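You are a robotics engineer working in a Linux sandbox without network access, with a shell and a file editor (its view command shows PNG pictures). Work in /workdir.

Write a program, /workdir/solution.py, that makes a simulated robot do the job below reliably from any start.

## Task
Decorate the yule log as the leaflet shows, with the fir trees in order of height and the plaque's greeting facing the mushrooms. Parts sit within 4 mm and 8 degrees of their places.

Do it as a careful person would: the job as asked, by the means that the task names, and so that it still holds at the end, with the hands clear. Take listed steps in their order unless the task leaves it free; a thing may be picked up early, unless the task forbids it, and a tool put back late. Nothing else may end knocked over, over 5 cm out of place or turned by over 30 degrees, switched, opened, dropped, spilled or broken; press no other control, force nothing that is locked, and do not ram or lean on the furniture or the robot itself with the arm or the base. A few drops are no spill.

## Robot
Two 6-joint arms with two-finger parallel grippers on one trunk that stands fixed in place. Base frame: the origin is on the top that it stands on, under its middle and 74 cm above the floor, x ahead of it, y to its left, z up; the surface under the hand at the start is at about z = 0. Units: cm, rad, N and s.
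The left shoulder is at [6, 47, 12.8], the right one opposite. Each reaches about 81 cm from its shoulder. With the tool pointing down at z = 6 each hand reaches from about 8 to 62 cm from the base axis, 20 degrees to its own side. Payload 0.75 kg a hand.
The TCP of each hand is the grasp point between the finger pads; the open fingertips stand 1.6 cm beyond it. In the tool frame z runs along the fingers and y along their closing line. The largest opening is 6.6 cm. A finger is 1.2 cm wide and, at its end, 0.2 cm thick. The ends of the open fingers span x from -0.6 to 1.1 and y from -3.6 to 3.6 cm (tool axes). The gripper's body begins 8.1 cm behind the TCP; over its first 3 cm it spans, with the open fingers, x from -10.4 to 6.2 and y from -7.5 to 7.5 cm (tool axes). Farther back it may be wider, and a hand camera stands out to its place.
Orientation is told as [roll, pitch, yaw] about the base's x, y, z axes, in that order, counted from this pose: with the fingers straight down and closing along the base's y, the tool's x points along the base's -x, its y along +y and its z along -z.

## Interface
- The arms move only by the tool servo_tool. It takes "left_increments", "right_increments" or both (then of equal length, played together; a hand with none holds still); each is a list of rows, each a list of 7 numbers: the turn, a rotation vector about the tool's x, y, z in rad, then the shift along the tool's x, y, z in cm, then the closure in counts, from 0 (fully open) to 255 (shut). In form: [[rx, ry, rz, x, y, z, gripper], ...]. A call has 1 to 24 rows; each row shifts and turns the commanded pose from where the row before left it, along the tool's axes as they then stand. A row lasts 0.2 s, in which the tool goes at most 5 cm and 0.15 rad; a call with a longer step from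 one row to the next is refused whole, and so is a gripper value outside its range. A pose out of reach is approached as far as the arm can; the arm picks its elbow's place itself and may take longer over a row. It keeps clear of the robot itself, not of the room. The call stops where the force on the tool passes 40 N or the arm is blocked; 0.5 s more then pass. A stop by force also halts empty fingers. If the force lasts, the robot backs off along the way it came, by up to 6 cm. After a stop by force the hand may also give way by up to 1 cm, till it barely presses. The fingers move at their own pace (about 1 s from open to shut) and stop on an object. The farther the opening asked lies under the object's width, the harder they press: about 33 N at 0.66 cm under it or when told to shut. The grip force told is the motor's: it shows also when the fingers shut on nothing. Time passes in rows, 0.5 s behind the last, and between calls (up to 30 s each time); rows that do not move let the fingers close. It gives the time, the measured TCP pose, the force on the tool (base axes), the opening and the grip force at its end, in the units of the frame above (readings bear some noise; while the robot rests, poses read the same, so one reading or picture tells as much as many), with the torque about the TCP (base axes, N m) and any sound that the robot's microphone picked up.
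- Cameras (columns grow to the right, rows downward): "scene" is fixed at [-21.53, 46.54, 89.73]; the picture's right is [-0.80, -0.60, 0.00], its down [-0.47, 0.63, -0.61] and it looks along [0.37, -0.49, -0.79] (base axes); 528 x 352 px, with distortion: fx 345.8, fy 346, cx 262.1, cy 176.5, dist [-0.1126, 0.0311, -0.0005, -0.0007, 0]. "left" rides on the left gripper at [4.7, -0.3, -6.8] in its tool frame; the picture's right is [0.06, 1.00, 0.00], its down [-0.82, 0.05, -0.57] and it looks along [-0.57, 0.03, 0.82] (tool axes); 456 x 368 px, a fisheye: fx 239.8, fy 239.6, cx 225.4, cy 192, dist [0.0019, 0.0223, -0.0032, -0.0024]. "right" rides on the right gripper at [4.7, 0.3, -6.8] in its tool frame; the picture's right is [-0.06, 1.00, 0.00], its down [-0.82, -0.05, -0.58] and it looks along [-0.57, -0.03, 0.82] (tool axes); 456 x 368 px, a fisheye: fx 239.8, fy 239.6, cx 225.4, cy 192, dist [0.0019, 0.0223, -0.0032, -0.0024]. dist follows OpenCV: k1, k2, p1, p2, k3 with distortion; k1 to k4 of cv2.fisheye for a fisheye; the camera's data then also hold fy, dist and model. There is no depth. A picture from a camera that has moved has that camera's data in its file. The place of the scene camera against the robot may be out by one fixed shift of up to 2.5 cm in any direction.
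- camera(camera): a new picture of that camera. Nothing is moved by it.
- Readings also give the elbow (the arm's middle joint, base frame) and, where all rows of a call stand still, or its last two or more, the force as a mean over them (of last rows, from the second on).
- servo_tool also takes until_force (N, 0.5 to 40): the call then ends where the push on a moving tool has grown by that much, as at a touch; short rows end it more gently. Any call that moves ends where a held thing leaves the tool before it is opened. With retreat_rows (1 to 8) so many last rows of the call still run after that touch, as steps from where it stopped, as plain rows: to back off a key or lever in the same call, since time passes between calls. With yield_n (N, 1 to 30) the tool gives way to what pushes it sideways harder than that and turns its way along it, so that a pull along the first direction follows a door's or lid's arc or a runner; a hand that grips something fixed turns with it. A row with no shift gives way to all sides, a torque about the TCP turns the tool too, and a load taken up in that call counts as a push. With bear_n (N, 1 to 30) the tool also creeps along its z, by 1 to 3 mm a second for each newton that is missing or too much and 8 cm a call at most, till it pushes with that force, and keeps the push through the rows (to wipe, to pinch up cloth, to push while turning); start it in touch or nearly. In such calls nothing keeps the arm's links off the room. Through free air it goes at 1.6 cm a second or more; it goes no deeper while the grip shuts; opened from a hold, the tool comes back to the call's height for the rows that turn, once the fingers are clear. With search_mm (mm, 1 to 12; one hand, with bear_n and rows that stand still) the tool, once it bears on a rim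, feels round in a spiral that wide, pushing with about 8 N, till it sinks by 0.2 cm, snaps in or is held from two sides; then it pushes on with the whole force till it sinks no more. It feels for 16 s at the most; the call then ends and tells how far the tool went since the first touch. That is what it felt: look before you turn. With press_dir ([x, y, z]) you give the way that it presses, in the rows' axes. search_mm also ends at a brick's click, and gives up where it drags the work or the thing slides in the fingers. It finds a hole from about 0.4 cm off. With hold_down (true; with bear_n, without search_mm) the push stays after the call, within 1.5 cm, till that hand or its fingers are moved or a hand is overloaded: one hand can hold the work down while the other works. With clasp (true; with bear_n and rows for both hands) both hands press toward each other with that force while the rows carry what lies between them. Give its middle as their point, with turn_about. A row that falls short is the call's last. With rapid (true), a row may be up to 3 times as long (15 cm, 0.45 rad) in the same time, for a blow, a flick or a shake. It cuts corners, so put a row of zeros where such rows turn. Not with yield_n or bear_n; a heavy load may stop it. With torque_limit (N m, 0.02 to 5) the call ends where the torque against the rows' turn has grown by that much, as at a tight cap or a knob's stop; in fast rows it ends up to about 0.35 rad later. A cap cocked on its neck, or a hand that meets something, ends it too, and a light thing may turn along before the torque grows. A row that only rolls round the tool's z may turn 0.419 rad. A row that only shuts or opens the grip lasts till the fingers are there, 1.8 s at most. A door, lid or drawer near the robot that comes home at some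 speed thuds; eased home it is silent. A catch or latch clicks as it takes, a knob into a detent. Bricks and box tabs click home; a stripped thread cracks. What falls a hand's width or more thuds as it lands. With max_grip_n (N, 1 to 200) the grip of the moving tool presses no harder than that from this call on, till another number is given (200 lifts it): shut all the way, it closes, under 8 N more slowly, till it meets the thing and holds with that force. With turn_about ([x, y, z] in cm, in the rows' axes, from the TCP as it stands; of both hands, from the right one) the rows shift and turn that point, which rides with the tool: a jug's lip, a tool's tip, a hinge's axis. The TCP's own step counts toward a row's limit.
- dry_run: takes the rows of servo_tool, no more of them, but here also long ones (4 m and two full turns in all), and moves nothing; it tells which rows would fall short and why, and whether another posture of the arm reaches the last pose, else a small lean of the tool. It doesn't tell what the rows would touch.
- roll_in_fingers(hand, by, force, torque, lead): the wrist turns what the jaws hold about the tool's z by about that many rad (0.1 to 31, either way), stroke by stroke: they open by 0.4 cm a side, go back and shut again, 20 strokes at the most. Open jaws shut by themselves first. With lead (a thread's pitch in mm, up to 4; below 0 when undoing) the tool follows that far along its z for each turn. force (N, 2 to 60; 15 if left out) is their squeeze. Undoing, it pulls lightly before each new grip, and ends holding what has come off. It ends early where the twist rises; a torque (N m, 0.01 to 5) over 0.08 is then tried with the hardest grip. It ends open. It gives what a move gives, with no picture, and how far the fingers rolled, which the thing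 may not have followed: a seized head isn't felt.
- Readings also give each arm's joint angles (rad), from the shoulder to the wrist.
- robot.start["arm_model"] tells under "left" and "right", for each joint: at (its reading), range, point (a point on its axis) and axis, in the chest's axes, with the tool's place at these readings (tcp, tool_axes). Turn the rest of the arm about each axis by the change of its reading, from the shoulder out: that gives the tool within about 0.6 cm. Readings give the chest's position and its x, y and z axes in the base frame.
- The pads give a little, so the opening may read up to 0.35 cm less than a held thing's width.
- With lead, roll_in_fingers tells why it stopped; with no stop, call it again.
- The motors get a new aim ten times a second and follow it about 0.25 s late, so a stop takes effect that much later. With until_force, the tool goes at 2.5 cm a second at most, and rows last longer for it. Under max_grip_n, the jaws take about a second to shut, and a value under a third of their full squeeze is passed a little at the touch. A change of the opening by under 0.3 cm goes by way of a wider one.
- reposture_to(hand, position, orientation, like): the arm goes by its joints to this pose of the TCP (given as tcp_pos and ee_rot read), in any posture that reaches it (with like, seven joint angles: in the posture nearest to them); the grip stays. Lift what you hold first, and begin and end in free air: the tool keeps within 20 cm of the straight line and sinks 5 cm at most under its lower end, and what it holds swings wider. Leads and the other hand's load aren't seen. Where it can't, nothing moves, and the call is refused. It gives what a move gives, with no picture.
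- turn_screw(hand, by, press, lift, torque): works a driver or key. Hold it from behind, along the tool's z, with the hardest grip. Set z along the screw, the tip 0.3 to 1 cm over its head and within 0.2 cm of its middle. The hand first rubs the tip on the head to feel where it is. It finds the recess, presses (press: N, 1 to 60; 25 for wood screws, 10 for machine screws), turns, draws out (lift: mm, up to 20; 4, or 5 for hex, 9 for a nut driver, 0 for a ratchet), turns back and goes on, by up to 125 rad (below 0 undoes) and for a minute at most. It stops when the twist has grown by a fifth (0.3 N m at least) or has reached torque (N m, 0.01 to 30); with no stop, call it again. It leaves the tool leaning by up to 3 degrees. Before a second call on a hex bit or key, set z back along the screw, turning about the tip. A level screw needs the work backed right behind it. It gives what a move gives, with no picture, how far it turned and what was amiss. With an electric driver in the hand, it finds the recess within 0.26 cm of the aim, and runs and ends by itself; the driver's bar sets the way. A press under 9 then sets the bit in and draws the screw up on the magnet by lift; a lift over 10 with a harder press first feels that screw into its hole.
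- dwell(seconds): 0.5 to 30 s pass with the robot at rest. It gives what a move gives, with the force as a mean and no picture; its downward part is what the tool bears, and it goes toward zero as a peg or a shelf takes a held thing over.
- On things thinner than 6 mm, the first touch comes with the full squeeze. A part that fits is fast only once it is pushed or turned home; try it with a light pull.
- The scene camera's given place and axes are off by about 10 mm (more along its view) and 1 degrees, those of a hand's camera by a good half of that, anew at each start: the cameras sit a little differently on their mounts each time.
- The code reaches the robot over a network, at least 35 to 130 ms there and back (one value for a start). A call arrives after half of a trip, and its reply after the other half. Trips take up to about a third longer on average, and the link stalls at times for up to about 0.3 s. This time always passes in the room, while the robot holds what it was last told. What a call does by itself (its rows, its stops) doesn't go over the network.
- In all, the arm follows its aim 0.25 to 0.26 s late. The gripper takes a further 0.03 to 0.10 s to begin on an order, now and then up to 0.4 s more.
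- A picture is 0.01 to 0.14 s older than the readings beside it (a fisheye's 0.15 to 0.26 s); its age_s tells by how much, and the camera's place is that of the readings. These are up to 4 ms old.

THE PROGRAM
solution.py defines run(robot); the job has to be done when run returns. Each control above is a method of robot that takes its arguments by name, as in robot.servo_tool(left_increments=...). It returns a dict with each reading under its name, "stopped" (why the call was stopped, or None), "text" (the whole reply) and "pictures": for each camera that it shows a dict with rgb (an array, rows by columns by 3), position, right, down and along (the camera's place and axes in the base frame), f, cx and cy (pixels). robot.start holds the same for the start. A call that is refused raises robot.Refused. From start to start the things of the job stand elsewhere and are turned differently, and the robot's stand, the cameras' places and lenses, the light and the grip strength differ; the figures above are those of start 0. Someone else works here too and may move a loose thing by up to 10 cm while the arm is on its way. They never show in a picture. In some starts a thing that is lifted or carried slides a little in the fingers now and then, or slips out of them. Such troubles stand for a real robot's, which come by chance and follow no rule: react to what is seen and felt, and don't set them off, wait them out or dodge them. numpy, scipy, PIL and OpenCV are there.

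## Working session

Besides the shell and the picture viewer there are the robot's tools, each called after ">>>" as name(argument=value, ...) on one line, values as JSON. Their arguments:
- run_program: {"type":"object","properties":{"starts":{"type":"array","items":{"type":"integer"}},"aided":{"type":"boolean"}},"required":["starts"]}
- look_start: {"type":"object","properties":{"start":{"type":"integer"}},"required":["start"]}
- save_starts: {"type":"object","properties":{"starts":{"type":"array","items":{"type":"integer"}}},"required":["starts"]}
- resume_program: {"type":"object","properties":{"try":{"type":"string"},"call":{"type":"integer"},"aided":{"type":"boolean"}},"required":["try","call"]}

Start 0 reads:
time: 0.0
left_tcp_pos: [27.6, 8.98, 26.08]
left_ee_rot: [0.012, 0.005, 0.0]
left_wrist_force: [0.7, -0.4, -0.2]
left_moment: [-0.05, -0.01, -0.03]
left_finger_gap: 6.59
left_grip_force: 0.0
left_joint angles: [1.054, 0.304, 0.0, 1.051, 0.0, 1.799, 1.052]
left_elbow: [13.39, 34.3, 39.55]
right_tcp_pos: [32.77, -13.39, 23.52]
right_ee_rot: [-0.011, 0.011, 0.0]
right_wrist_force: [-0.7, -0.3, -0.8]
right_moment: [0.01, -0.03, 0.02]
right_finger_gap: 6.62
right_grip_force: 0.1
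right_joint angles: [0.897, 0.258, 0.0, 1.206, 0.002, 1.691, 0.897]
right_elbow: [14.37, -36.5, 40.03]
chest position: [-0.01, -0.01, 12.8]
chest axes: [[1.0, 0.0, 0.0], [0.0, 1.0, 0.0], [0.0, 0.0, 1.0]]
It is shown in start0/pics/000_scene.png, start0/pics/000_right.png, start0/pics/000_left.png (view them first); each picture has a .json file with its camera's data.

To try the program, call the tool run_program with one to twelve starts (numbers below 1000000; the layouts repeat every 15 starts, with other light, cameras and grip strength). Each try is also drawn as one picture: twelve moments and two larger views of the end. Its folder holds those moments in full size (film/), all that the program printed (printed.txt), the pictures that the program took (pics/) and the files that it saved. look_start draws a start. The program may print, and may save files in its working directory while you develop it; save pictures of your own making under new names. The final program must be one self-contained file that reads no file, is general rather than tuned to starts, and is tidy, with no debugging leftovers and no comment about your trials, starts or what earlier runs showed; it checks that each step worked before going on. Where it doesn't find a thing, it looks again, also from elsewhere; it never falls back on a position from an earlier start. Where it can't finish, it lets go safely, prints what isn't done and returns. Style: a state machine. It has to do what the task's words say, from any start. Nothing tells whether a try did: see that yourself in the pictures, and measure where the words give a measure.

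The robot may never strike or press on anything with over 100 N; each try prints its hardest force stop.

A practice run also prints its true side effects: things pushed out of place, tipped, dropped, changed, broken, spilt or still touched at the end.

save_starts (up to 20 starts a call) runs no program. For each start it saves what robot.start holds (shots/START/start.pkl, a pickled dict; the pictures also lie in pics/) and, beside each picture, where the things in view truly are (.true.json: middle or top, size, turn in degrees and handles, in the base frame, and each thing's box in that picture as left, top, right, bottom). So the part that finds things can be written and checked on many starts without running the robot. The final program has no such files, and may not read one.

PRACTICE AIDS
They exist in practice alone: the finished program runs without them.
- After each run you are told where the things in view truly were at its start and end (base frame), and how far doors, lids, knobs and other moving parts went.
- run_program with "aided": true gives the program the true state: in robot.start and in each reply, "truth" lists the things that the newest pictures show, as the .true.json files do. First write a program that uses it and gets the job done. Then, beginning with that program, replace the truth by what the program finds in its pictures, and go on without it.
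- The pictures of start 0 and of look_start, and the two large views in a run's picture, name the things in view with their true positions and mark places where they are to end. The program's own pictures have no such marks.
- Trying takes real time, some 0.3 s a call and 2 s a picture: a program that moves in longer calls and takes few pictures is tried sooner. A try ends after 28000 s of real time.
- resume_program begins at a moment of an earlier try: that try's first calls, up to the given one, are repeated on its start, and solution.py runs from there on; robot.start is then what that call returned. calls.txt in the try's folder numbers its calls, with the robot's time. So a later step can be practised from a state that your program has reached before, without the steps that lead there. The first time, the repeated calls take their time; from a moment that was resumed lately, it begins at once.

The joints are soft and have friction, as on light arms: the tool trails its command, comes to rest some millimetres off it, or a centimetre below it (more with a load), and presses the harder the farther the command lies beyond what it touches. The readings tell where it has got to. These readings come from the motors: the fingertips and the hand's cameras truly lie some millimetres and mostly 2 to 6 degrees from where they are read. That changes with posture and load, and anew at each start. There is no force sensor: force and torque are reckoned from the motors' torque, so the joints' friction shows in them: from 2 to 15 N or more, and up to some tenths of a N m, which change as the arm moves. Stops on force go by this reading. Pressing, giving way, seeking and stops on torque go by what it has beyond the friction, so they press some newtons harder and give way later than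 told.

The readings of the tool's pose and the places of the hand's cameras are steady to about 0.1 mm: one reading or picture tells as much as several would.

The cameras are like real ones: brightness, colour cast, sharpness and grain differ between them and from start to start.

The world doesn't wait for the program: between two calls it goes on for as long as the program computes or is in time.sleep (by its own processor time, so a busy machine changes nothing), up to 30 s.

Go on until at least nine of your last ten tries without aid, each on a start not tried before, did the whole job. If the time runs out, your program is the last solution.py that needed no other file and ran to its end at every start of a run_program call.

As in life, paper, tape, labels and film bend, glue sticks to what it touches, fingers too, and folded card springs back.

```bash
cd /workdir; ls -laR . | head -50; cat start0/pics/*.json; nproc; free -g; python3 -V; python3 -c "import cv2, scipy, numpy; print(cv2.__version__, scipy.__version__, numpy.__version__)"; pip list 2>/dev/null
```

```text
.:
total 16
drwxr-xr-x  4 agent agent 4096 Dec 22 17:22 .
drwxr-xr-x 22 root  root  4096 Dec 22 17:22 ..
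drwxr-xr-x  2 agent agent 4096 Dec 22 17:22 pics
drwxr-xr-x  3 agent agent 4096 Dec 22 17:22 start0

./pics:
total 8
drwxr-xr-x 2 agent agent 4096 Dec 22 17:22 .
drwxr-xr-x 4 agent agent 4096 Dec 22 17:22 ..

./start0:
total 12
drwxr-xr-x 3 agent agent 4096 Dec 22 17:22 .
drwxr-xr-x 4 agent agent 4096 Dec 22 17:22 ..
drwxr-xr-x 2 agent agent 4096 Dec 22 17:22 pics

./start0/pics:
total 748
drwxr-xr-x 2 agent agent   4096 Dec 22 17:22 .
drwxr-xr-x 3 agent agent   4096 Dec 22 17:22 ..
-rw-r--r-- 1 agent agent    270 Jan  1  1970 000_left.json
-rw-r--r-- 1 agent agent 230864 Jan  1  1970 000_left.png
-rw-r--r-- 1 agent agent    274 Jan  1  1970 000_right.json
-rw-r--r-- 1 agent agent 224479 Jan  1  1970 000_right.png
-rw-r--r-- 1 agent agent    276 Jan  1  1970 000_scene.json
-rw-r--r-- 1 agent agent 285760 Jan  1  1970 000_scene.png
{"position": [22.93, 8.63, 32.98], "right": [-0.0585, 0.9982, 0.0123], "down": [0.8199, 0.041, 0.5711], "along": [0.5695, 0.0436, -0.8208], "f": 239.8, "cx": 225.4, "cy": 192.0, "fy": 239.6, "dist": [0.0019, 0.0223, -0.0032, -0.0024], "model": "fisheye", "age_s": 0.239}{"position": [28.12, -13.11, 30.42], "right": [0.0592, 0.9982, -0.0097], "down": [0.822, -0.0432, 0.5678], "along": [0.5663, -0.0416, -0.8232], "f": 239.8, "cx": 225.4, "cy": 192.0, "fy": 239.6, "dist": [0.0019, 0.0223, -0.0032, -0.0024], "model": "fisheye", "age_s": 0.187}{"position": [-21.53, 46.54, 89.73], "right": [-0.7994, -0.6008, 0.0], "down": [-0.4744, 0.6311, -0.6137], "along": [0.3688, -0.4906, -0.7895], "f": 345.8, "cx": 262.1, "cy": 176.5, "fy": 346.0, "dist": [-0.1126, 0.0311, -0.0005, -0.0007, 0], "model": "radial", "age_s": 0.05}2
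               total        used        free      shared  buff/cache   available
Mem:               3           0           3           0           0           3
Swap:              0           0           0
Python 3.13.15
4.12.0 1.16.1 2.3.5
```

View /workdir/start0/pics/000_scene.png

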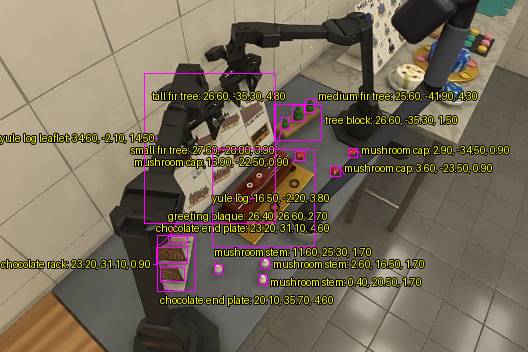

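View /workdir/start0/pics/000_right.png

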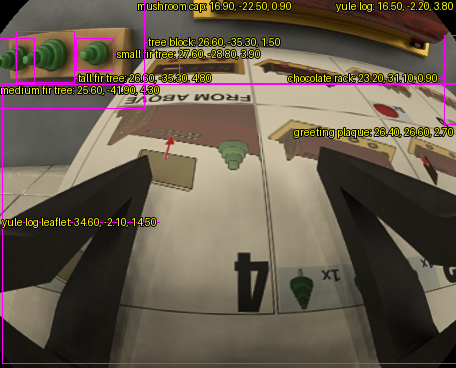

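View /workdir/start0/pics/000_left.png

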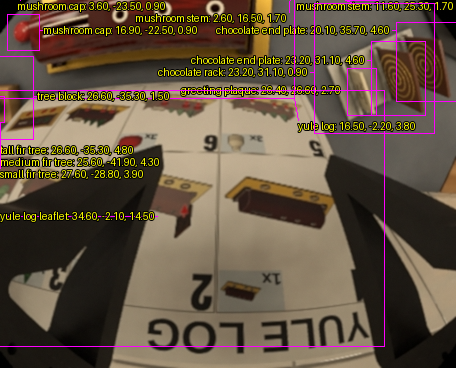

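>>> save_starts(starts=[0,1,2,3,4,5,6,7,8,9,10,11,12,13,14])

```text
shots/0: start.pkl, pics/000_scene.true.json, pics/000_right.true.json, pics/000_left.true.json
shots/1: start.pkl, pics/000_scene.true.json, pics/000_right.true.json, pics/000_left.true.json
shots/2: start.pkl, pics/000_scene.true.json, pics/000_right.true.json, pics/000_left.true.json
shots/3: start.pkl, pics/000_scene.true.json, pics/000_right.true.json, pics/000_left.true.json
shots/4: start.pkl, pics/000_scene.true.json, pics/000_right.true.json, pics/000_left.true.json
shots/5: start.pkl, pics/000_scene.true.json, pics/000_right.true.json, pics/000_left.true.json
shots/6: start.pkl, pics/000_scene.true.json, pics/000_right.true.json, pics/000_left.true.json
shots/7: start.pkl, pics/000_scene.true.json, pics/000_right.true.json, pics/000_left.true.json
shots/8: start.pkl, pics/000_scene.true.json, pics/000_right.true.json, pics/000_left.true.json
shots/9: start.pkl, pics/000_scene.true.json, pics/000_right.true.json, pics/000_left.true.json
shots/10: start.pkl, pics/000_scene.true.json, pics/000_right.true.json, pics/000_left.true.json
shots/11: start.pkl, pics/000_scene.true.json, pics/000_right.true.json, pics/000_left.true.json
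shots/12: start.pkl, pics/000_scene.true.json, pics/000_right.true.json, pics/000_left.true.json
shots/13: start.pkl, pics/000_scene.true.json, pics/000_right.true.json, pics/000_left.true.json
shots/14: start.pkl, pics/000_scene.true.json, pics/000_right.true.json, pics/000_left.true.json
```

```bash
cd /workdir; ls -R shots/0; cat shots/0/pics/000_scene.true.json; echo; python3 -c "
import pickle
s=pickle.load(open('shots/0/start.pkl','rb'))
for k,v in s.items():
    if k=='pictures':
        for c,p in v.items(): print(c,{a:(b if a!='rgb' else b.shape) for a,b in p.items()})
    else: print(k,':',v)
"
```

```text
shots/0:
pics
start.pkl

shots/0/pics:
000_left.json
000_left.png
000_left.true.json
000_right.json
000_right.png
000_right.true.json
000_scene.json
000_scene.png
000_scene.true.json
{"time_s": 0.0, "things": [{"name": "chocolate end plate", "centre": [20.1, 35.7, 4.6], "size": [0.6, 8.0, 8.0], "yaw": -55.0, "tilt": 0, "foot_top_z": [0.6, 8.6], "box": [160, 267, 184, 281]}, {"name": "chocolate end plate", "centre": [23.2, 31.1, 4.6], "size": [0.6, 8.0, 8.0], "yaw": -55.0, "tilt": 0, "foot_top_z": [0.6, 8.6], "box": [156, 247, 187, 263]}, {"name": "greeting plaque", "centre": [26.4, 26.6, 2.7], "size": [6.1, 0.5, 4.2], "yaw": 35.0, "tilt": 0, "foot_top_z": [0.6, 4.8], "box": [168, 236, 187, 243]}, {"name": "tall fir tree", "centre": [26.6, -35.3, 4.8], "size": [4.1, 4.1, 8.3], "yaw": 81.0, "tilt": 0, "foot_top_z": [0.6, 8.9], "box": [292, 105, 304, 121]}, {"name": "medium fir tree", "centre": [25.6, -41.9, 4.3], "size": [3.5, 3.5, 7.4], "yaw": 81.0, "tilt": 0, "foot_top_z": [0.6, 8.0], "box": [305, 99, 314, 112]}, {"name": "small fir tree", "centre": [27.6, -28.8, 3.9], "size": [2.8, 2.8, 6.5], "yaw": 81.0, "tilt": 0, "foot_top_z": [0.6, 7.1], "box": [281, 117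, 289, 129]}, {"name": "mushroom stem", "centre": [0.4, 20.5, 1.7], "size": [2.1, 2.1, 3.3], "yaw": 91.0, "tilt": 0, "foot_top_z": [0.0, 3.3], "box": [259, 274, 266, 285]}, {"name": "mushroom cap", "centre": [3.6, -23.5, 0.9], "size": [3.4, 3.4, 1.8], "yaw": 105.0, "tilt": 0, "foot_top_z": [0.0, 1.8], "box": [330, 166, 340, 176]}, {"name": "mushroom stem", "centre": [11.6, 25.3, 1.7], "size": [2.1, 2.1, 3.3], "yaw": 114.0, "tilt": 0, "foot_top_z": [0.0, 3.3], "box": [214, 264, 222, 274]}, {"name": "mushroom cap", "centre": [16.9, -22.5, 0.9], "size": [3.4, 3.4, 1.8], "yaw": 101.0, "tilt": 0, "foot_top_z": [0.0, 1.8], "box": [295, 151, 305, 160]}, {"name": "mushroom stem", "centre": [2.6, 16.5, 1.7], "size": [2.1, 2.1, 3.3], "yaw": 102.0, "tilt": 0, "foot_top_z": [0.0, 3.3], "box": [261, 258, 269, 268]}, {"name": "mushroom cap", "centre": [2.9, -34.5, 0.9], "size": [3.4, 3.4, 1.8], "yaw": 72.0, "tilt": 0, "foot_top_z": [0.0, 1.8], "box": [348, 148, 357, 157]}, {"name": "yule log leaflet", "centre": [34.6, -2.1, 14.5], "size": [42.0, 13.6, 29.0], "yaw": -90.0, "tilt": 0, "foot_top_z": [0.0, 29.0], "box": [144, 73, 275, 223]}, {"name": "yule log", "centre": [16.5, -2.2, 3.8], "size": [32.0, 16.0, 7.6], "yaw": -90.0, "tilt": 0, "foot_top_z": [0.0, 7.6], "box": [212, 149, 314, 246]}, {"name": "tree block", "centre": [26.6, -35.3, 1.5], "size": [19.0, 6.0, 3.0], "yaw": -99.0, "tilt": 0, "foot_top_z": [0.0, 3.0], "box": [274, 104, 321, 140]}, {"name": "chocolate rack", "centre": [23.2, 31.1, 0.9], "size": [16.0, 9.0, 1.8], "yaw": -55.0, "tilt": 0, "foot_top_z": [0.0, 1.8], "box": [157, 235, 195, 291]}]}
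stopped : None
text : time: 0.0
left_tcp_pos: [27.6, 8.98, 26.08]
left_ee_rot: [0.012, 0.005, 0.0]
left_wrist_force: [0.7, -0.4, -0.2]
left_moment: [-0.05, -0.01, -0.03]
left_finger_gap: 6.59
left_grip_force: 0.0
left_joint angles: [1.054, 0.304, 0.0, 1.051, 0.0, 1.799, 1.052]
left_elbow: [13.39, 34.3, 39.55]
right_tcp_pos: [32.77, -13.39, 23.52]
right_ee_rot: [-0.011, 0.011, 0.0]
right_wrist_force: [-0.7, -0.3, -0.8]
right_moment: [0.01, -0.03, 0.02]
right_finger_gap: 6.62
right_grip_force: 0.1
right_joint angles: [0.897, 0.258, 0.0, 1.206, 0.002, 1.691, 0.897]
right_elbow: [14.37, -36.5, 40.03]
chest position: [-0.01, -0.01, 12.8]
chest axes: [[1.0, 0.0, 0.0], [0.0, 1.0, 0.0], [0.0, 0.0, 1.0]]
time : 0.0
left_tcp_pos : [27.6, 8.98, 26.08]
left_ee_rot : [0.012, 0.005, 0.0]
left_wrist_force : [0.7, -0.4, -0.2]
left_moment : [-0.05, -0.01, -0.03]
left_finger_gap : 6.59
left_grip_force : 0.0
left_joint angles : [1.054, 0.304, 0.0, 1.051, 0.0, 1.799, 1.052]
left_elbow : [13.39, 34.3, 39.55]
right_tcp_pos : [32.77, -13.39, 23.52]
right_ee_rot : [-0.011, 0.011, 0.0]
right_wrist_force : [-0.7, -0.3, -0.8]
right_moment : [0.01, -0.03, 0.02]
right_finger_gap : 6.62
right_grip_force : 0.1
right_joint angles : [0.897, 0.258, 0.0, 1.206, 0.002, 1.691, 0.897]
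right_elbow : [14.37, -36.5, 40.03]
chest position : [-0.01, -0.01, 12.8]
chest axes : [[1.0, 0.0, 0.0], [0.0, 1.0, 0.0], [0.0, 0.0, 1.0]]
scene {'position': array([-21.53,  46.54,  89.73]), 'right': array([-0.7994, -0.6008,  0.    ]), 'down': array([-0.4744,  0.6311, -0.6137]), 'along': array([ 0.3688, -0.4906, -0.7895]), 'f': 345.8, 'cx': 262.1, 'cy': 176.5, 'fy': 346.0, 'dist': array([-0.1126,  0.0311, -0.0005, -0.0007,  0.    ]), 'model': 'radial', 'age_s': 0.05, 'rgb': (352, 528, 3)}
right {'position': array([ 28.12, -13.11,  30.42]), 'right': array([ 0.0592,  0.9982, -0.0097]), 'down': array([ 0.822 , -0.0432,  0.5678]), 'along': array([ 0.5663, -0.0416, -0.8232]), 'f': 239.8, 'cx': 225.4, 'cy': 192.0, 'fy': 239.6, 'dist': array([ 0.0019,  0.0223, -0.0032, -0.0024]), 'model': 'fisheye', 'age_s': 0.187, 'rgb': (368, 456, 3)}
left {'position': array([22.93,  8.63, 32.98]), 'right': array([-0.0585,  0.9982,  0.0123]), 'down': array([0.8199, 0.041 , 0.5711]), 'along': array([ 0.5695,  0.0436, -0.8208]), 'f': 239.8, 'cx': 225.4, 'cy': 192.0, 'fy': 239.6, 'dist': array([ 0.0019,  0.0223, -0.0032, -0.0024]), 'model': 'fisheye', 'age_s': 0.239, 'rgb': (368, 456, 3)}
arm_model : {'left': {'at': [1.05366, 0.30421, 0.0, 1.05104, 0.0, 1.79961, 1.05226], 'range': [[-3.05433, 3.05433], [-1.81514, 1.22173], [0.0, 0.0], [0.03491, 3.10669], [-3.05433, 3.05433], [-1.8326, 2.19911], [-3.05433, 3.05433]], 'point': [[6.0, 47.0, -4.8], [6.0, 47.0, 0.0], [6.0, 47.0, 0.0], [13.25, 34.25, 26.84], [22.91, 17.27, 31.12], [27.74, 8.78, 33.26], [27.67, 8.9, 22.79]], 'axis': [[0.0, 0.0, -1.0], [0.8692, 0.4944, 0.0], [0.0, 0.0, 0.0], [0.8692, 0.4944, 0.0], [-0.4829, 0.8491, -0.214], [0.8692, 0.4944, 0.0], [0.0065, -0.0114, 0.9999]], 'slides': [False, False, False, False, False, False, False], 'tcp':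 [27.62, 9.01, 13.29], 'tool_axes': [[-1.0, 0.0006, 0.0057], [0.0007, 0.9999, 0.0114], [-0.0057, 0.0114, -0.9999]]}, 'right': {'at': [0.8978, 0.25848, 0.0, 1.20585, 0.00192, 1.6914, 0.8964], 'range': [[-3.05433, 3.05433], [-1.81514, 1.22173], [0.0, 0.0], [0.03491, 3.10669], [-3.05433, 3.05433], [-1.8326, 2.19911], [-3.05433, 3.05433]], 'point': [[6.0, -47.0, -4.8], [6.0, -47.0, 0.0], [6.0, -47.0, 0.0], [14.37, -36.5, 27.49], [26.76, -20.95, 29.61], [32.96, -13.17, 30.67], [32.85, -13.28, 20.2]], 'axis': [[0.0, 0.0, 1.0], [-0.782, 0.6233, 0.0], [0.0, 0.0, 0.0], [-0.782, 0.6233, 0.0], [0.6198, 0.7776, 0.1063], [-0.7821, 0.6231, 0.002], [-0.0104, -0.0098, -0.9999]], 'slides': [False, False, False, False, False, False, False], 'tcp': [32.76, -13.37, 10.7], 'tool_axes': [[-1.0, -0.0008, 0.0096], [-0.0009, 1.0, -0.0098], [-0.0096, -0.0098, -0.9999]]}}
```

```bash
cd /workdir; mkdir -p view; cat > mont.py <<'EOF'
import sys, cv2, numpy as np
def mont(files, out, cols=3, scale=1.0, crop=None):
    ims=[]
    for f in files:
        im=cv2.imread(f)
        if crop: im=im[crop[1]:crop[3],crop[0]:crop[2]]
        im=cv2.resize(im,None,fx=scale,fy=scale,interpolation=cv2.INTER_CUBIC)
        cv2.putText(im,f[-28:],(3,12),0,0.4,(0,255,255),1)
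        ims.append(im)
    h=max(i.shape[0] for i in ims); w=max(i.shape[1] for i in ims)
    rows=(len(ims)+cols-1)//cols
    M=np.zeros((rows*h,cols*w,3),np.uint8)
    for k,i in enumerate(ims):
        M[k//cols*h:k//cols*h+i.shape[0],k%cols*w:k%cols*w+i.shape[1]]=i
    cv2.imwrite(out,M)
if __name__=='__main__':
    mont(sys.argv[4:],sys.argv[1],int(sys.argv[2]),float(sys.argv[3]))
EOF
python3 mont.py view/a.png 3 1.0 shots/{0,1,2,3,4,5,6,7,8}/pics/000_scene.png
python3 mont.py view/b.png 1 3.0 shots/0/pics/000_scene.png
python3 - <<'EOF'
import json
for s in range(15):
    t=json.load(open(f'/workdir/shots/{s}/pics/000_scene.true.json'))['things']
    print('--',s)
    for x in t: print('  ',x['name'],x['centre'],x['size'],x['yaw'])
EOF
```

```text
-- 0
   chocolate end plate [20.1, 35.7, 4.6] [0.6, 8.0, 8.0] -55.0
   chocolate end plate [23.2, 31.1, 4.6] [0.6, 8.0, 8.0] -55.0
   greeting plaque [26.4, 26.6, 2.7] [6.1, 0.5, 4.2] 35.0
   tall fir tree [26.6, -35.3, 4.8] [4.1, 4.1, 8.3] 81.0
   medium fir tree [25.6, -41.9, 4.3] [3.5, 3.5, 7.4] 81.0
   small fir tree [27.6, -28.8, 3.9] [2.8, 2.8, 6.5] 81.0
   mushroom stem [0.4, 20.5, 1.7] [2.1, 2.1, 3.3] 91.0
   mushroom cap [3.6, -23.5, 0.9] [3.4, 3.4, 1.8] 105.0
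   mushroom stem [11.6, 25.3, 1.7] [2.1, 2.1, 3.3] 114.0
   mushroom cap [16.9, -22.5, 0.9] [3.4, 3.4, 1.8] 101.0
   mushroom stem [2.6, 16.5, 1.7] [2.1, 2.1, 3.3] 102.0
   mushroom cap [2.9, -34.5, 0.9] [3.4, 3.4, 1.8] 72.0
   yule log leaflet [34.6, -2.1, 14.5] [42.0, 13.6, 29.0] -90.0
   yule log [16.5, -2.2, 3.8] [32.0, 16.0, 7.6] -90.0
   tree block [26.6, -35.3, 1.5] [19.0, 6.0, 3.0] -99.0
   chocolate rack [23.2, 31.1, 0.9] [16.0, 9.0, 1.8] -55.0
-- 1
   chocolate end plate [27.1, 35.0, 4.6] [0.6, 8.0, 8.0] -76.0
   chocolate end plate [28.5, 29.7, 4.6] [0.6, 8.0, 8.0] -76.0
   greeting plaque [29.8, 24.3, 2.7] [6.1, 0.5, 4.2] 14.0
   tall fir tree [28.0, -36.1, 4.8] [4.1, 4.1, 8.3] 114.0
   medium fir tree [30.7, -42.1, 4.3] [3.5, 3.5, 7.4] 114.0
   small fir tree [25.3, -30.1, 3.9] [2.8, 2.8, 6.5] 114.0
   mushroom stem [18.8, 32.4, 1.7] [2.1, 2.1, 3.3] 119.0
   mushroom cap [22.5, -22.3, 0.9] [3.4, 3.4, 1.8] 91.0
   mushroom stem [0.7, 27.3, 1.7] [2.1, 2.1, 3.3] 123.0
   mushroom cap [10.8, -23.7, 0.9] [3.4, 3.4, 1.8] 91.0
   mushroom stem [16.9, 19.1, 1.7] [2.1, 2.1, 3.3] 90.0
   mushroom cap [11.2, -32.2, 0.9] [3.4, 3.4, 1.8] 112.0
   yule log leaflet [35.2, -2.6, 14.5] [42.0, 13.6, 29.0] -90.0
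   yule log [16.5, -2.2, 3.8] [32.0, 16.0, 7.6] -90.0
   chocolate rack [28.5, 29.7, 0.9] [16.0, 9.0, 1.8] -76.0
   tree block [28.0, -36.1, 1.5] [19.0, 6.0, 3.0] -66.0
-- 2
   chocolate end plate [17.2, 30.7, 4.6] [0.6, 8.0, 8.0] -84.0
   chocolate end plate [17.8, 25.2, 4.6] [0.6, 8.0, 8.0] -84.0
   greeting plaque [18.5, 19.7, 2.7] [6.1, 0.5, 4.2] 6.0
   tall fir tree [25.6, -36.2, 4.8] [4.1, 4.1, 8.3] 69.0
   medium fir tree [23.3, -42.3, 4.3] [3.5, 3.5, 7.4] 69.0
   small fir tree [28.0, -30.0, 3.9] [2.8, 2.8, 6.5] 69.0
   mushroom stem [1.1, 22.3, 1.7] [2.1, 2.1, 3.3] 116.0
   mushroom cap [11.6, -22.5, 0.9] [3.4, 3.4, 1.8] 89.0
   mushroom stem [4.9, 28.8, 1.7] [2.1, 2.1, 3.3] 110.0
   mushroom cap [10.2, -31.1, 0.9] [3.4, 3.4, 1.8] 109.0
   mushroom stem [1.7, 11.7, 1.7] [2.1, 2.1, 3.3] 85.0
   mushroom cap [4.2, -31.7, 0.9] [3.4, 3.4, 1.8] 69.0
   yule log leaflet [36.8, 0.6, 14.5] [42.0, 13.6, 29.0] -91.0
   yule log [16.5, -2.2, 3.8] [32.0, 16.0, 7.6] -90.0
   chocolate rack [17.8, 25.2, 0.9] [16.0, 9.0, 1.8] -84.0
   tree block [25.6, -36.2, 1.5] [19.0, 6.0, 3.0] -111.0
-- 3
   chocolate end plate [26.2, 36.7, 4.6] [0.6, 8.0, 8.0] -69.0
   chocolate end plate [28.2, 31.5, 4.6] [0.6, 8.0, 8.0] -69.0
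   greeting plaque [30.2, 26.4, 2.7] [6.1, 0.5, 4.2] 21.0
   tall fir tree [20.0, -30.9, 4.8] [4.1, 4.1, 8.3] 76.0
   medium fir tree [18.3, -37.2, 4.3] [3.5, 3.5, 7.4] 76.0
   small fir tree [21.6, -24.5, 3.9] [2.8, 2.8, 6.5] 76.0
   mushroom stem [1.2, 30.7, 1.7] [2.1, 2.1, 3.3] 54.0
   mushroom cap [7.6, -19.1, 0.9] [3.4, 3.4, 1.8] 126.0
   mushroom stem [13.8, 24.5, 1.7] [2.1, 2.1, 3.3] 68.0
   mushroom cap [7.4, -26.2, 0.9] [3.4, 3.4, 1.8] 77.0
   mushroom stem [4.2, 19.5, 1.7] [2.1, 2.1, 3.3] 120.0
   mushroom cap [-0.1, -30.8, 0.9] [3.4, 3.4, 1.8] 75.0
   chocolate rack [28.2, 31.5, 0.9] [16.0, 9.0, 1.8] -69.0
   yule log leaflet [35.9, -3.6, 14.5] [42.0, 13.6, 29.0] -93.0
   tree block [20.0, -30.9, 1.5] [19.0, 6.0, 3.0] -104.0
   yule log [16.5, 2.8, 3.8] [32.0, 16.0, 7.6] -90.0
-- 4
   chocolate end plate [18.2, 32.7, 4.6] [0.6, 8.0, 8.0] -82.0
   chocolate end plate [19.0, 27.3, 4.6] [0.6, 8.0, 8.0] -82.0
   greeting plaque [19.8, 21.8, 2.7] [6.1, 0.5, 4.2] 8.0
   tall fir tree [22.5, -34.3, 4.8] [4.1, 4.1, 8.3] 80.0
   medium fir tree [21.4, -40.8, 4.3] [3.5, 3.5, 7.4] 80.0
   small fir tree [23.6, -27.8, 3.9] [2.8, 2.8, 6.5] 80.0
   mushroom stem [9.9, 31.8, 1.7] [2.1, 2.1, 3.3] 64.0
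   mushroom cap [13.7, -23.9, 0.9] [3.4, 3.4, 1.8] 108.0
   mushroom stem [3.5, 27.3, 1.7] [2.1, 2.1, 3.3] 90.0
   mushroom cap [4.3, -31.9, 0.9] [3.4, 3.4, 1.8] 52.0
   mushroom stem [2.2, 8.0, 1.7] [2.1, 2.1, 3.3] 103.0
   mushroom cap [11.0, -30.1, 0.9] [3.4, 3.4, 1.8] 93.0
   yule log leaflet [36.2, 1.4, 14.5] [42.0, 13.6, 29.0] -92.0
   yule log [16.5, -2.2, 3.8] [32.0, 16.0, 7.6] -90.0
   chocolate rack [19.0, 27.3, 0.9] [16.0, 9.0, 1.8] -82.0
   tree block [22.5, -34.3, 1.5] [19.0, 6.0, 3.0] -100.0
-- 5
   chocolate end plate [16.5, 32.6, 4.6] [0.6, 8.0, 8.0] -79.0
   chocolate end plate [17.6, 27.2, 4.6] [0.6, 8.0, 8.0] -79.0
   greeting plaque [18.6, 21.8, 2.7] [6.1, 0.5, 4.2] 11.0
   tall fir tree [25.0, -34.8, 4.8] [4.1, 4.1, 8.3] 68.0
   medium fir tree [22.6, -40.9, 4.3] [3.5, 3.5, 7.4] 68.0
   small fir tree [27.5, -28.7, 3.9] [2.8, 2.8, 6.5] 68.0
   mushroom stem [2.0, 29.9, 1.7] [2.1, 2.1, 3.3] 93.0
   mushroom cap [14.7, -22.5, 0.9] [3.4, 3.4, 1.8] 128.0
   mushroom stem [2.8, 25.3, 1.7] [2.1, 2.1, 3.3] 99.0
   mushroom cap [7.0, -32.2, 0.9] [3.4, 3.4, 1.8] 87.0
   mushroom stem [4.0, 17.6, 1.7] [2.1, 2.1, 3.3] 94.0
   mushroom cap [14.2, -35.0, 0.9] [3.4, 3.4, 1.8] 99.0
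   yule log leaflet [34.6, -1.6, 14.5] [42.0, 13.6, 29.0] -89.0
   yule log [16.5, -2.2, 3.8] [32.0, 16.0, 7.6] -90.0
   tree block [25.0, -34.8, 1.5] [19.0, 6.0, 3.0] -112.0
   chocolate rack [17.6, 27.2, 0.9] [16.0, 9.0, 1.8] -79.0
-- 6
   chocolate end plate [29.2, 37.7, 4.6] [0.6, 8.0, 8.0] -59.0
   chocolate end plate [32.0, 33.0, 4.6] [0.6, 8.0, 8.0] -59.0
   greeting plaque [34.8, 28.2, 2.7] [6.1, 0.5, 4.2] 31.0
   tall fir tree [20.0, -31.4, 4.8] [4.1, 4.1, 8.3] 83.0
   medium fir tree [19.2, -38.0, 4.3] [3.5, 3.5, 7.4] 83.0
   small fir tree [20.8, -24.9, 3.9] [2.8, 2.8, 6.5] 83.0
   mushroom stem [17.8, 29.9, 1.7] [2.1, 2.1, 3.3] 65.0
   mushroom cap [3.6, -13.4, 0.9] [3.4, 3.4, 1.8] 72.0
   mushroom stem [0.9, 32.1, 1.7] [2.1, 2.1, 3.3] 96.0
   mushroom cap [5.9, -23.8, 0.9] [3.4, 3.4, 1.8] 127.0
   mushroom stem [1.9, 20.0, 1.7] [2.1, 2.1, 3.3] 119.0
   mushroom cap [-0.3, -31.3, 0.9] [3.4, 3.4, 1.8] 122.0
   yule log leaflet [32.9, 0.5, 14.5] [42.0, 13.6, 29.0] -90.0
   chocolate rack [32.0, 33.0, 0.9] [16.0, 9.0, 1.8] -59.0
   yule log [16.5, 2.8, 3.8] [32.0, 16.0, 7.6] -90.0
   tree block [20.0, -31.4, 1.5] [19.0, 6.0, 3.0] -97.0
-- 7
   chocolate end plate [17.7, 37.2, 4.6] [0.6, 8.0, 8.0] -93.0
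   chocolate end plate [17.4, 31.7, 4.6] [0.6, 8.0, 8.0] -93.0
   greeting plaque [17.1, 26.2, 2.7] [6.1, 0.5, 4.2] -3.0
   tall fir tree [20.2, -31.2, 4.8] [4.1, 4.1, 8.3] 104.0
   medium fir tree [21.8, -37.6, 4.3] [3.5, 3.5, 7.4] 104.0
   small fir tree [18.6, -24.8, 3.9] [2.8, 2.8, 6.5] 104.0
   mushroom stem [-0.5, 20.9, 1.7] [2.1, 2.1, 3.3] 126.0
   mushroom cap [4.1, -17.2, 0.9] [3.4, 3.4, 1.8] 68.0
   mushroom stem [9.0, 27.8, 1.7] [2.1, 2.1, 3.3] 121.0
   mushroom cap [10.9, -32.7, 0.9] [3.4, 3.4, 1.8] 52.0
   mushroom stem [9.1, 21.5, 1.7] [2.1, 2.1, 3.3] 118.0
   mushroom cap [2.4, -34.3, 0.9] [3.4, 3.4, 1.8] 88.0
   yule log leaflet [36.2, -8.0, 14.5] [42.0, 13.6, 29.0] -88.0
   yule log [16.5, -2.2, 3.8] [32.0, 16.0, 7.6] -90.0
   tree block [20.2, -31.2, 1.5] [19.0, 6.0, 3.0] -76.0
   chocolate rack [17.4, 31.7, 0.9] [16.0, 9.0, 1.8] -93.0
-- 8
   chocolate end plate [20.2, 37.1, 4.6] [0.6, 8.0, 8.0] -92.0
   chocolate end plate [20.0, 31.6, 4.6] [0.6, 8.0, 8.0] -92.0
   greeting plaque [19.7, 26.1, 2.7] [6.1, 0.5, 4.2] -2.0
   tall fir tree [22.3, -30.2, 4.8] [4.1, 4.1, 8.3] 80.0
   medium fir tree [21.2, -36.8, 4.3] [3.5, 3.5, 7.4] 80.0
   small fir tree [23.4, -23.7, 3.9] [2.8, 2.8, 6.5] 80.0
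   mushroom stem [0.5, 25.3, 1.7] [2.1, 2.1, 3.3] 59.0
   mushroom cap [13.1, -22.7, 0.9] [3.4, 3.4, 1.8] 122.0
   mushroom stem [3.6, 30.7, 1.7] [2.1, 2.1, 3.3] 76.0
   mushroom cap [8.6, -33.9, 0.9] [3.4, 3.4, 1.8] 94.0
   mushroom stem [1.5, 18.2, 1.7] [2.1, 2.1, 3.3] 126.0
   mushroom cap [1.2, -29.4, 0.9] [3.4, 3.4, 1.8] 107.0
   yule log leaflet [34.5, 2.7, 14.5] [42.0, 13.6, 29.0] -87.0
   tree block [22.3, -30.2, 1.5] [19.0, 6.0, 3.0] -100.0
   yule log [16.5, -2.2, 3.8] [32.0, 16.0, 7.6] -90.0
   chocolate rack [20.0, 31.6, 0.9] [16.0, 9.0, 1.8] -92.0
-- 9
   chocolate end plate [28.7, 30.7, 4.6] [0.6, 8.0, 8.0] -69.0
   chocolate end plate [30.7, 25.6, 4.6] [0.6, 8.0, 8.0] -69.0
   greeting plaque [32.6, 20.5, 2.7] [6.1, 0.5, 4.2] 21.0
   tall fir tree [21.6, -31.7, 4.8] [4.1, 4.1, 8.3] 92.0
   medium fir tree [21.8, -38.3, 4.3] [3.5, 3.5, 7.4] 92.0
   small fir tree [21.4, -25.1, 3.9] [2.8, 2.8, 6.5] 92.0
   mushroom stem [0.3, 32.1, 1.7] [2.1, 2.1, 3.3] 94.0
   mushroom cap [2.0, -19.2, 0.9] [3.4, 3.4, 1.8] 87.0
   mushroom stem [15.7, 23.4, 1.7] [2.1, 2.1, 3.3] 85.0
   mushroom cap [10.3, -33.0, 0.9] [3.4, 3.4, 1.8] 121.0
   mushroom stem [3.0, 19.6, 1.7] [2.1, 2.1, 3.3] 96.0
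   mushroom cap [0.4, -29.8, 0.9] [3.4, 3.4, 1.8] 112.0
   yule log leaflet [34.3, -9.8, 14.5] [42.0, 13.6, 29.0] -87.0
   chocolate rack [30.7, 25.6, 0.9] [16.0, 9.0, 1.8] -69.0
   tree block [21.6, -31.7, 1.5] [19.0, 6.0, 3.0] -88.0
   yule log [16.5, -2.2, 3.8] [32.0, 16.0, 7.6] -90.0
-- 10
   chocolate end plate [16.1, 32.0, 4.6] [0.6, 8.0, 8.0] -90.0
   chocolate end plate [16.1, 26.5, 4.6] [0.6, 8.0, 8.0] -90.0
   greeting plaque [16.2, 21.0, 2.7] [6.1, 0.5, 4.2] 0.0
   tall fir tree [19.9, -32.5, 4.8] [4.1, 4.1, 8.3] 90.0
   medium fir tree [19.8, -39.1, 4.3] [3.5, 3.5, 7.4] 90.0
   small fir tree [19.9, -25.9, 3.9] [2.8, 2.8, 6.5] 90.0
   mushroom stem [5.8, 31.3, 1.7] [2.1, 2.1, 3.3] 111.0
   mushroom cap [2.1, -17.8, 0.9] [3.4, 3.4, 1.8] 110.0
   mushroom stem [1.1, 18.9, 1.7] [2.1, 2.1, 3.3] 78.0
   mushroom cap [2.4, -30.3, 0.9] [3.4, 3.4, 1.8] 60.0
   mushroom stem [2.0, 8.3, 1.7] [2.1, 2.1, 3.3] 123.0
   mushroom cap [11.1, -34.8, 0.9] [3.4, 3.4, 1.8] 94.0
   yule log leaflet [35.4, 1.6, 14.5] [42.0, 13.6, 29.0] -90.0
   yule log [16.5, -2.2, 3.8] [32.0, 16.0, 7.6] -90.0
   tree block [19.9, -32.5, 1.5] [19.0, 6.0, 3.0] -90.0
   chocolate rack [16.1, 26.5, 0.9] [16.0, 9.0, 1.8] -90.0
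-- 11
   chocolate end plate [16.8, 35.2, 4.6] [0.6, 8.0, 8.0] -72.0
   chocolate end plate [18.4, 29.9, 4.6] [0.6, 8.0, 8.0] -72.0
   greeting plaque [20.1, 24.7, 2.7] [6.1, 0.5, 4.2] 18.0
   tall fir tree [20.1, -31.7, 4.8] [4.1, 4.1, 8.3] 85.0
   medium fir tree [19.5, -38.3, 4.3] [3.5, 3.5, 7.4] 85.0
   small fir tree [20.7, -25.1, 3.9] [2.8, 2.8, 6.5] 85.0
   mushroom stem [2.5, 32.4, 1.7] [2.1, 2.1, 3.3] 69.0
   mushroom cap [3.9, -24.3, 0.9] [3.4, 3.4, 1.8] 110.0
   mushroom stem [7.8, 26.6, 1.7] [2.1, 2.1, 3.3] 62.0
   mushroom cap [10.0, -29.1, 0.9] [3.4, 3.4, 1.8] 120.0
   mushroom stem [5.0, 13.8, 1.7] [2.1, 2.1, 3.3] 128.0
   mushroom cap [0.1, -34.2, 0.9] [3.4, 3.4, 1.8] 65.0
   yule log leaflet [34.0, -7.8, 14.5] [42.0, 13.6, 29.0] -92.0
   chocolate rack [18.4, 29.9, 0.9] [16.0, 9.0, 1.8] -72.0
   yule log [16.5, -2.2, 3.8] [32.0, 16.0, 7.6] -90.0
   tree block [20.1, -31.7, 1.5] [19.0, 6.0, 3.0] -95.0
-- 12
   chocolate end plate [20.5, 30.8, 4.6] [0.6, 8.0, 8.0] -111.0
   chocolate end plate [18.6, 25.6, 4.6] [0.6, 8.0, 8.0] -111.0
   greeting plaque [16.7, 20.5, 2.7] [6.1, 0.5, 4.2] -21.0
   tall fir tree [22.9, -35.9, 4.8] [4.1, 4.1, 8.3] 83.0
   medium fir tree [22.1, -42.5, 4.3] [3.5, 3.5, 7.4] 83.0
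   small fir tree [23.7, -29.4, 3.9] [2.8, 2.8, 6.5] 83.0
   mushroom stem [0.9, 32.6, 1.7] [2.1, 2.1, 3.3] 66.0
   mushroom cap [4.2, -19.8, 0.9] [3.4, 3.4, 1.8] 72.0
   mushroom stem [1.0, 19.4, 1.7] [2.1, 2.1, 3.3] 99.0
   mushroom cap [3.1, -33.2, 0.9] [3.4, 3.4, 1.8] 76.0
   mushroom stem [-0.4, 13.7, 1.7] [2.1, 2.1, 3.3] 115.0
   mushroom cap [11.5, -35.9, 0.9] [3.4, 3.4, 1.8] 96.0
   yule log leaflet [35.6, 3.3, 14.5] [42.0, 13.6, 29.0] -86.0
   yule log [16.5, -2.2, 3.8] [32.0, 16.0, 7.6] -90.0
   chocolate rack [18.6, 25.6, 0.9] [16.0, 9.0, 1.8] -111.0
   tree block [22.9, -35.9, 1.5] [19.0, 6.0, 3.0] -97.0
-- 13
   chocolate end plate [18.6, 29.8, 4.6] [0.6, 8.0, 8.0] -81.0
   chocolate end plate [19.4, 24.4, 4.6] [0.6, 8.0, 8.0] -81.0
   greeting plaque [20.3, 18.9, 2.7] [6.1, 0.5, 4.2] 9.0
   tall fir tree [21.8, -34.1, 4.8] [4.1, 4.1, 8.3] 71.0
   medium fir tree [19.7, -40.4, 4.3] [3.5, 3.5, 7.4] 71.0
   small fir tree [23.9, -27.9, 3.9] [2.8, 2.8, 6.5] 71.0
   mushroom stem [9.1, 33.0, 1.7] [2.1, 2.1, 3.3] 90.0
   mushroom cap [1.7, -21.0, 0.9] [3.4, 3.4, 1.8] 109.0
   mushroom stem [-0.6, 26.1, 1.7] [2.1, 2.1, 3.3] 105.0
   mushroom cap [9.2, -22.7, 0.9] [3.4, 3.4, 1.8] 108.0
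   mushroom stem [-1.4, 10.5, 1.7] [2.1, 2.1, 3.3] 77.0
   mushroom cap [8.4, -28.9, 0.9] [3.4, 3.4, 1.8] 83.0
   yule log leaflet [35.4, 5.3, 14.5] [42.0, 13.6, 29.0] -88.0
   tree block [21.8, -34.1, 1.5] [19.0, 6.0, 3.0] -109.0
   yule log [16.5, -2.2, 3.8] [32.0, 16.0, 7.6] -90.0
   chocolate rack [19.4, 24.4, 0.9] [16.0, 9.0, 1.8] -81.0
-- 14
   chocolate end plate [22.6, 33.0, 4.6] [0.6, 8.0, 8.0] -58.0
   chocolate end plate [25.6, 28.4, 4.6] [0.6, 8.0, 8.0] -58.0
   greeting plaque [28.5, 23.7, 2.7] [6.1, 0.5, 4.2] 32.0
   tall fir tree [23.1, -32.2, 4.8] [4.1, 4.1, 8.3] 91.0
   medium fir tree [23.3, -38.8, 4.3] [3.5, 3.5, 7.4] 91.0
   small fir tree [22.9, -25.6, 3.9] [2.8, 2.8, 6.5] 91.0
   mushroom stem [0.6, 22.7, 1.7] [2.1, 2.1, 3.3] 83.0
   mushroom cap [2.5, -16.4, 0.9] [3.4, 3.4, 1.8] 88.0
   mushroom stem [7.5, 27.8, 1.7] [2.1, 2.1, 3.3] 115.0
   mushroom cap [9.8, -22.9, 0.9] [3.4, 3.4, 1.8] 53.0
   mushroom stem [11.1, 20.4, 1.7] [2.1, 2.1, 3.3] 96.0
   mushroom cap [14.4, -31.6, 0.9] [3.4, 3.4, 1.8] 59.0
   yule log leaflet [36.2, -4.6, 14.5] [42.0, 13.6, 29.0] -88.0
   yule log [16.5, -2.2, 3.8] [32.0, 16.0, 7.6] -90.0
   tree block [23.1, -32.2, 1.5] [19.0, 6.0, 3.0] -89.0
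   chocolate rack [25.6, 28.4, 0.9] [16.0, 9.0, 1.8] -58.0
```

View /workdir/view/a.png

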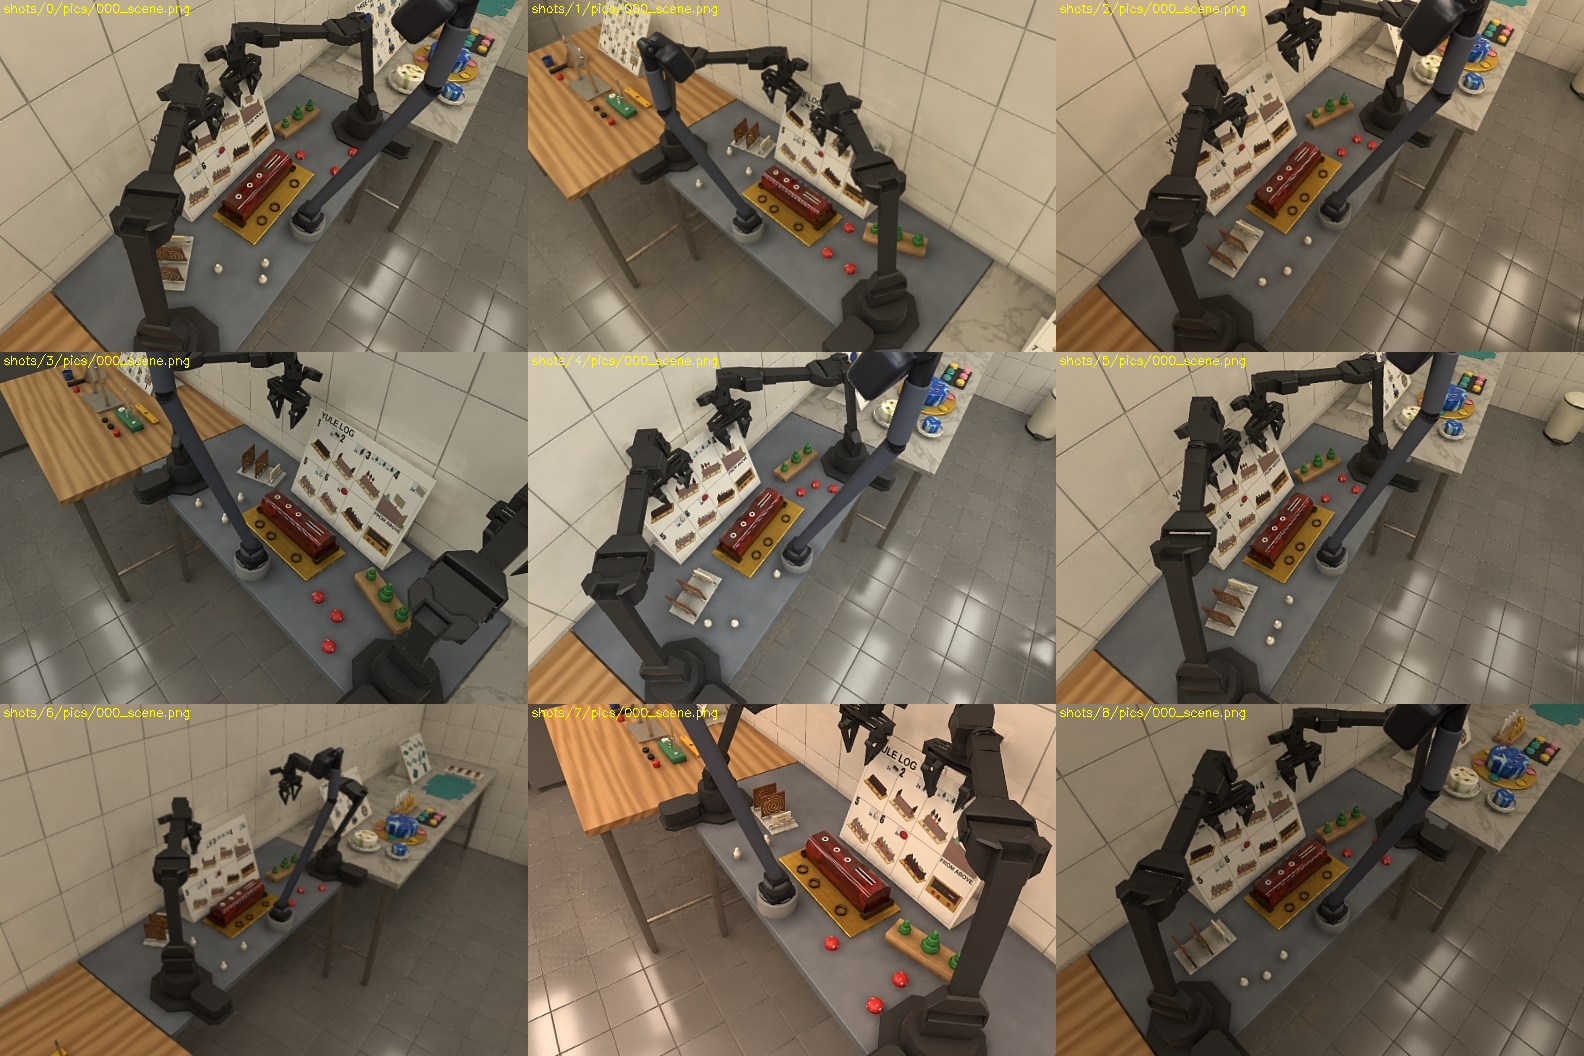

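View /workdir/view/b.png

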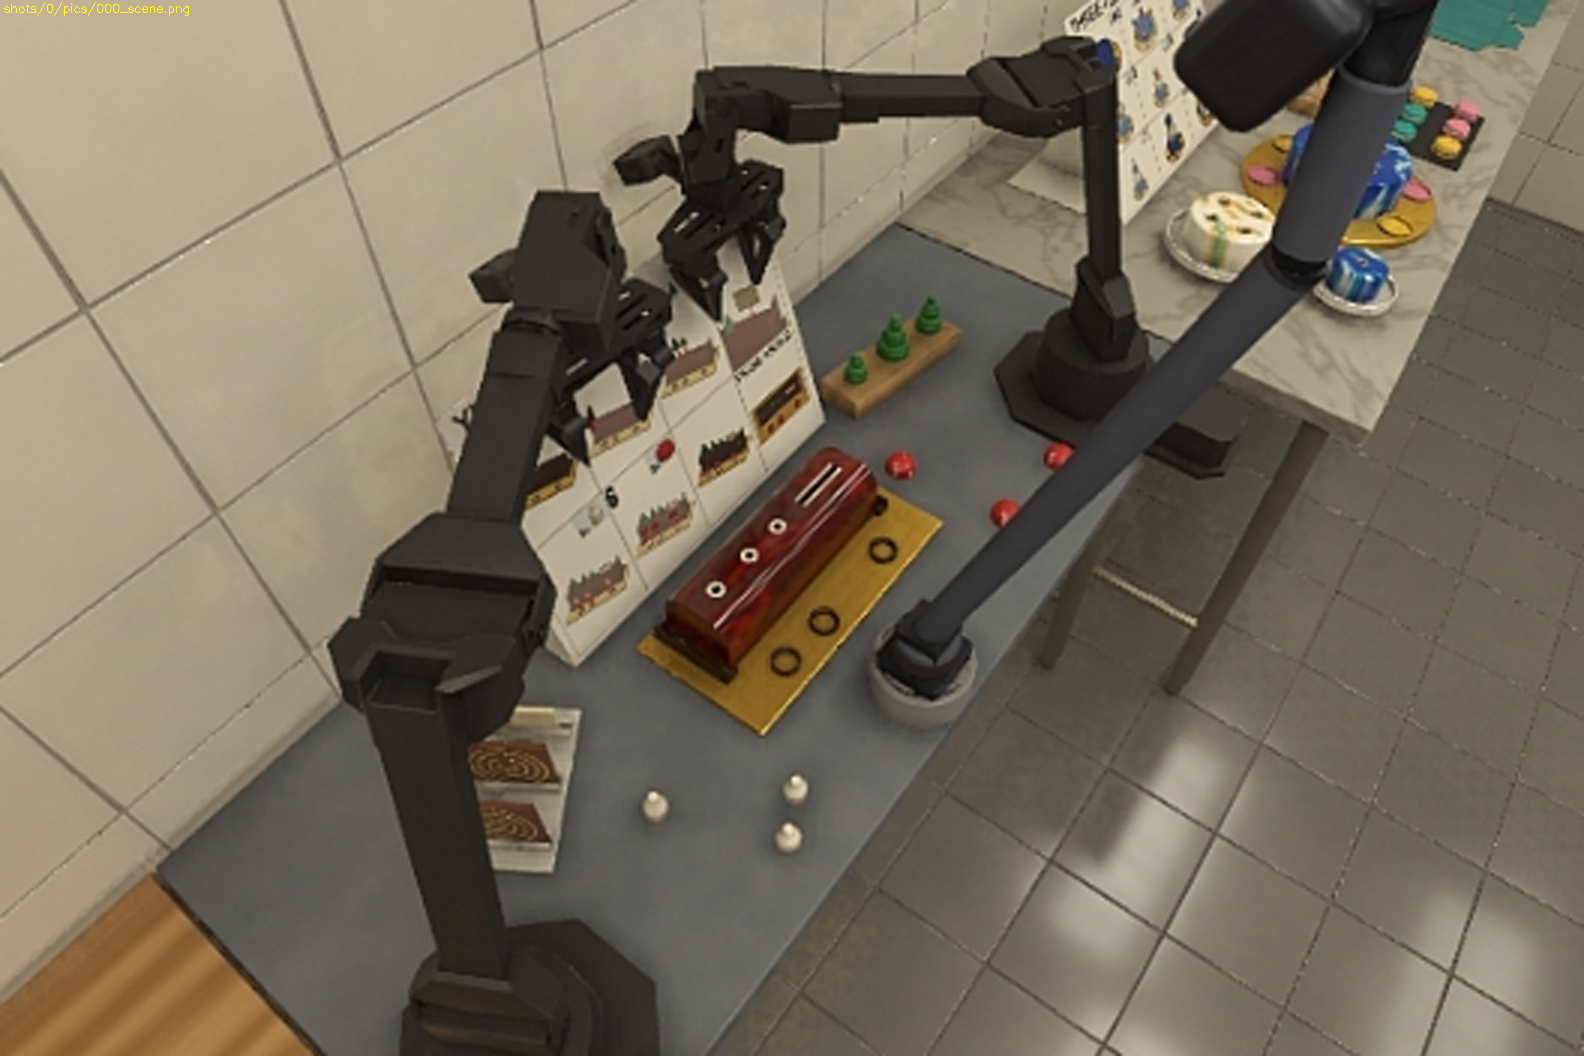

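```bash
cd /workdir; python3 mont.py view/a.png 3 1.0 shots/{9,10,11,12,13,14}/pics/000_scene.png
python3 mont.py view/b.png 4 0.9 shots/{0,1,2,3,4,5,6,7}/pics/000_{left,right}.png
```

```text
(no output)
```

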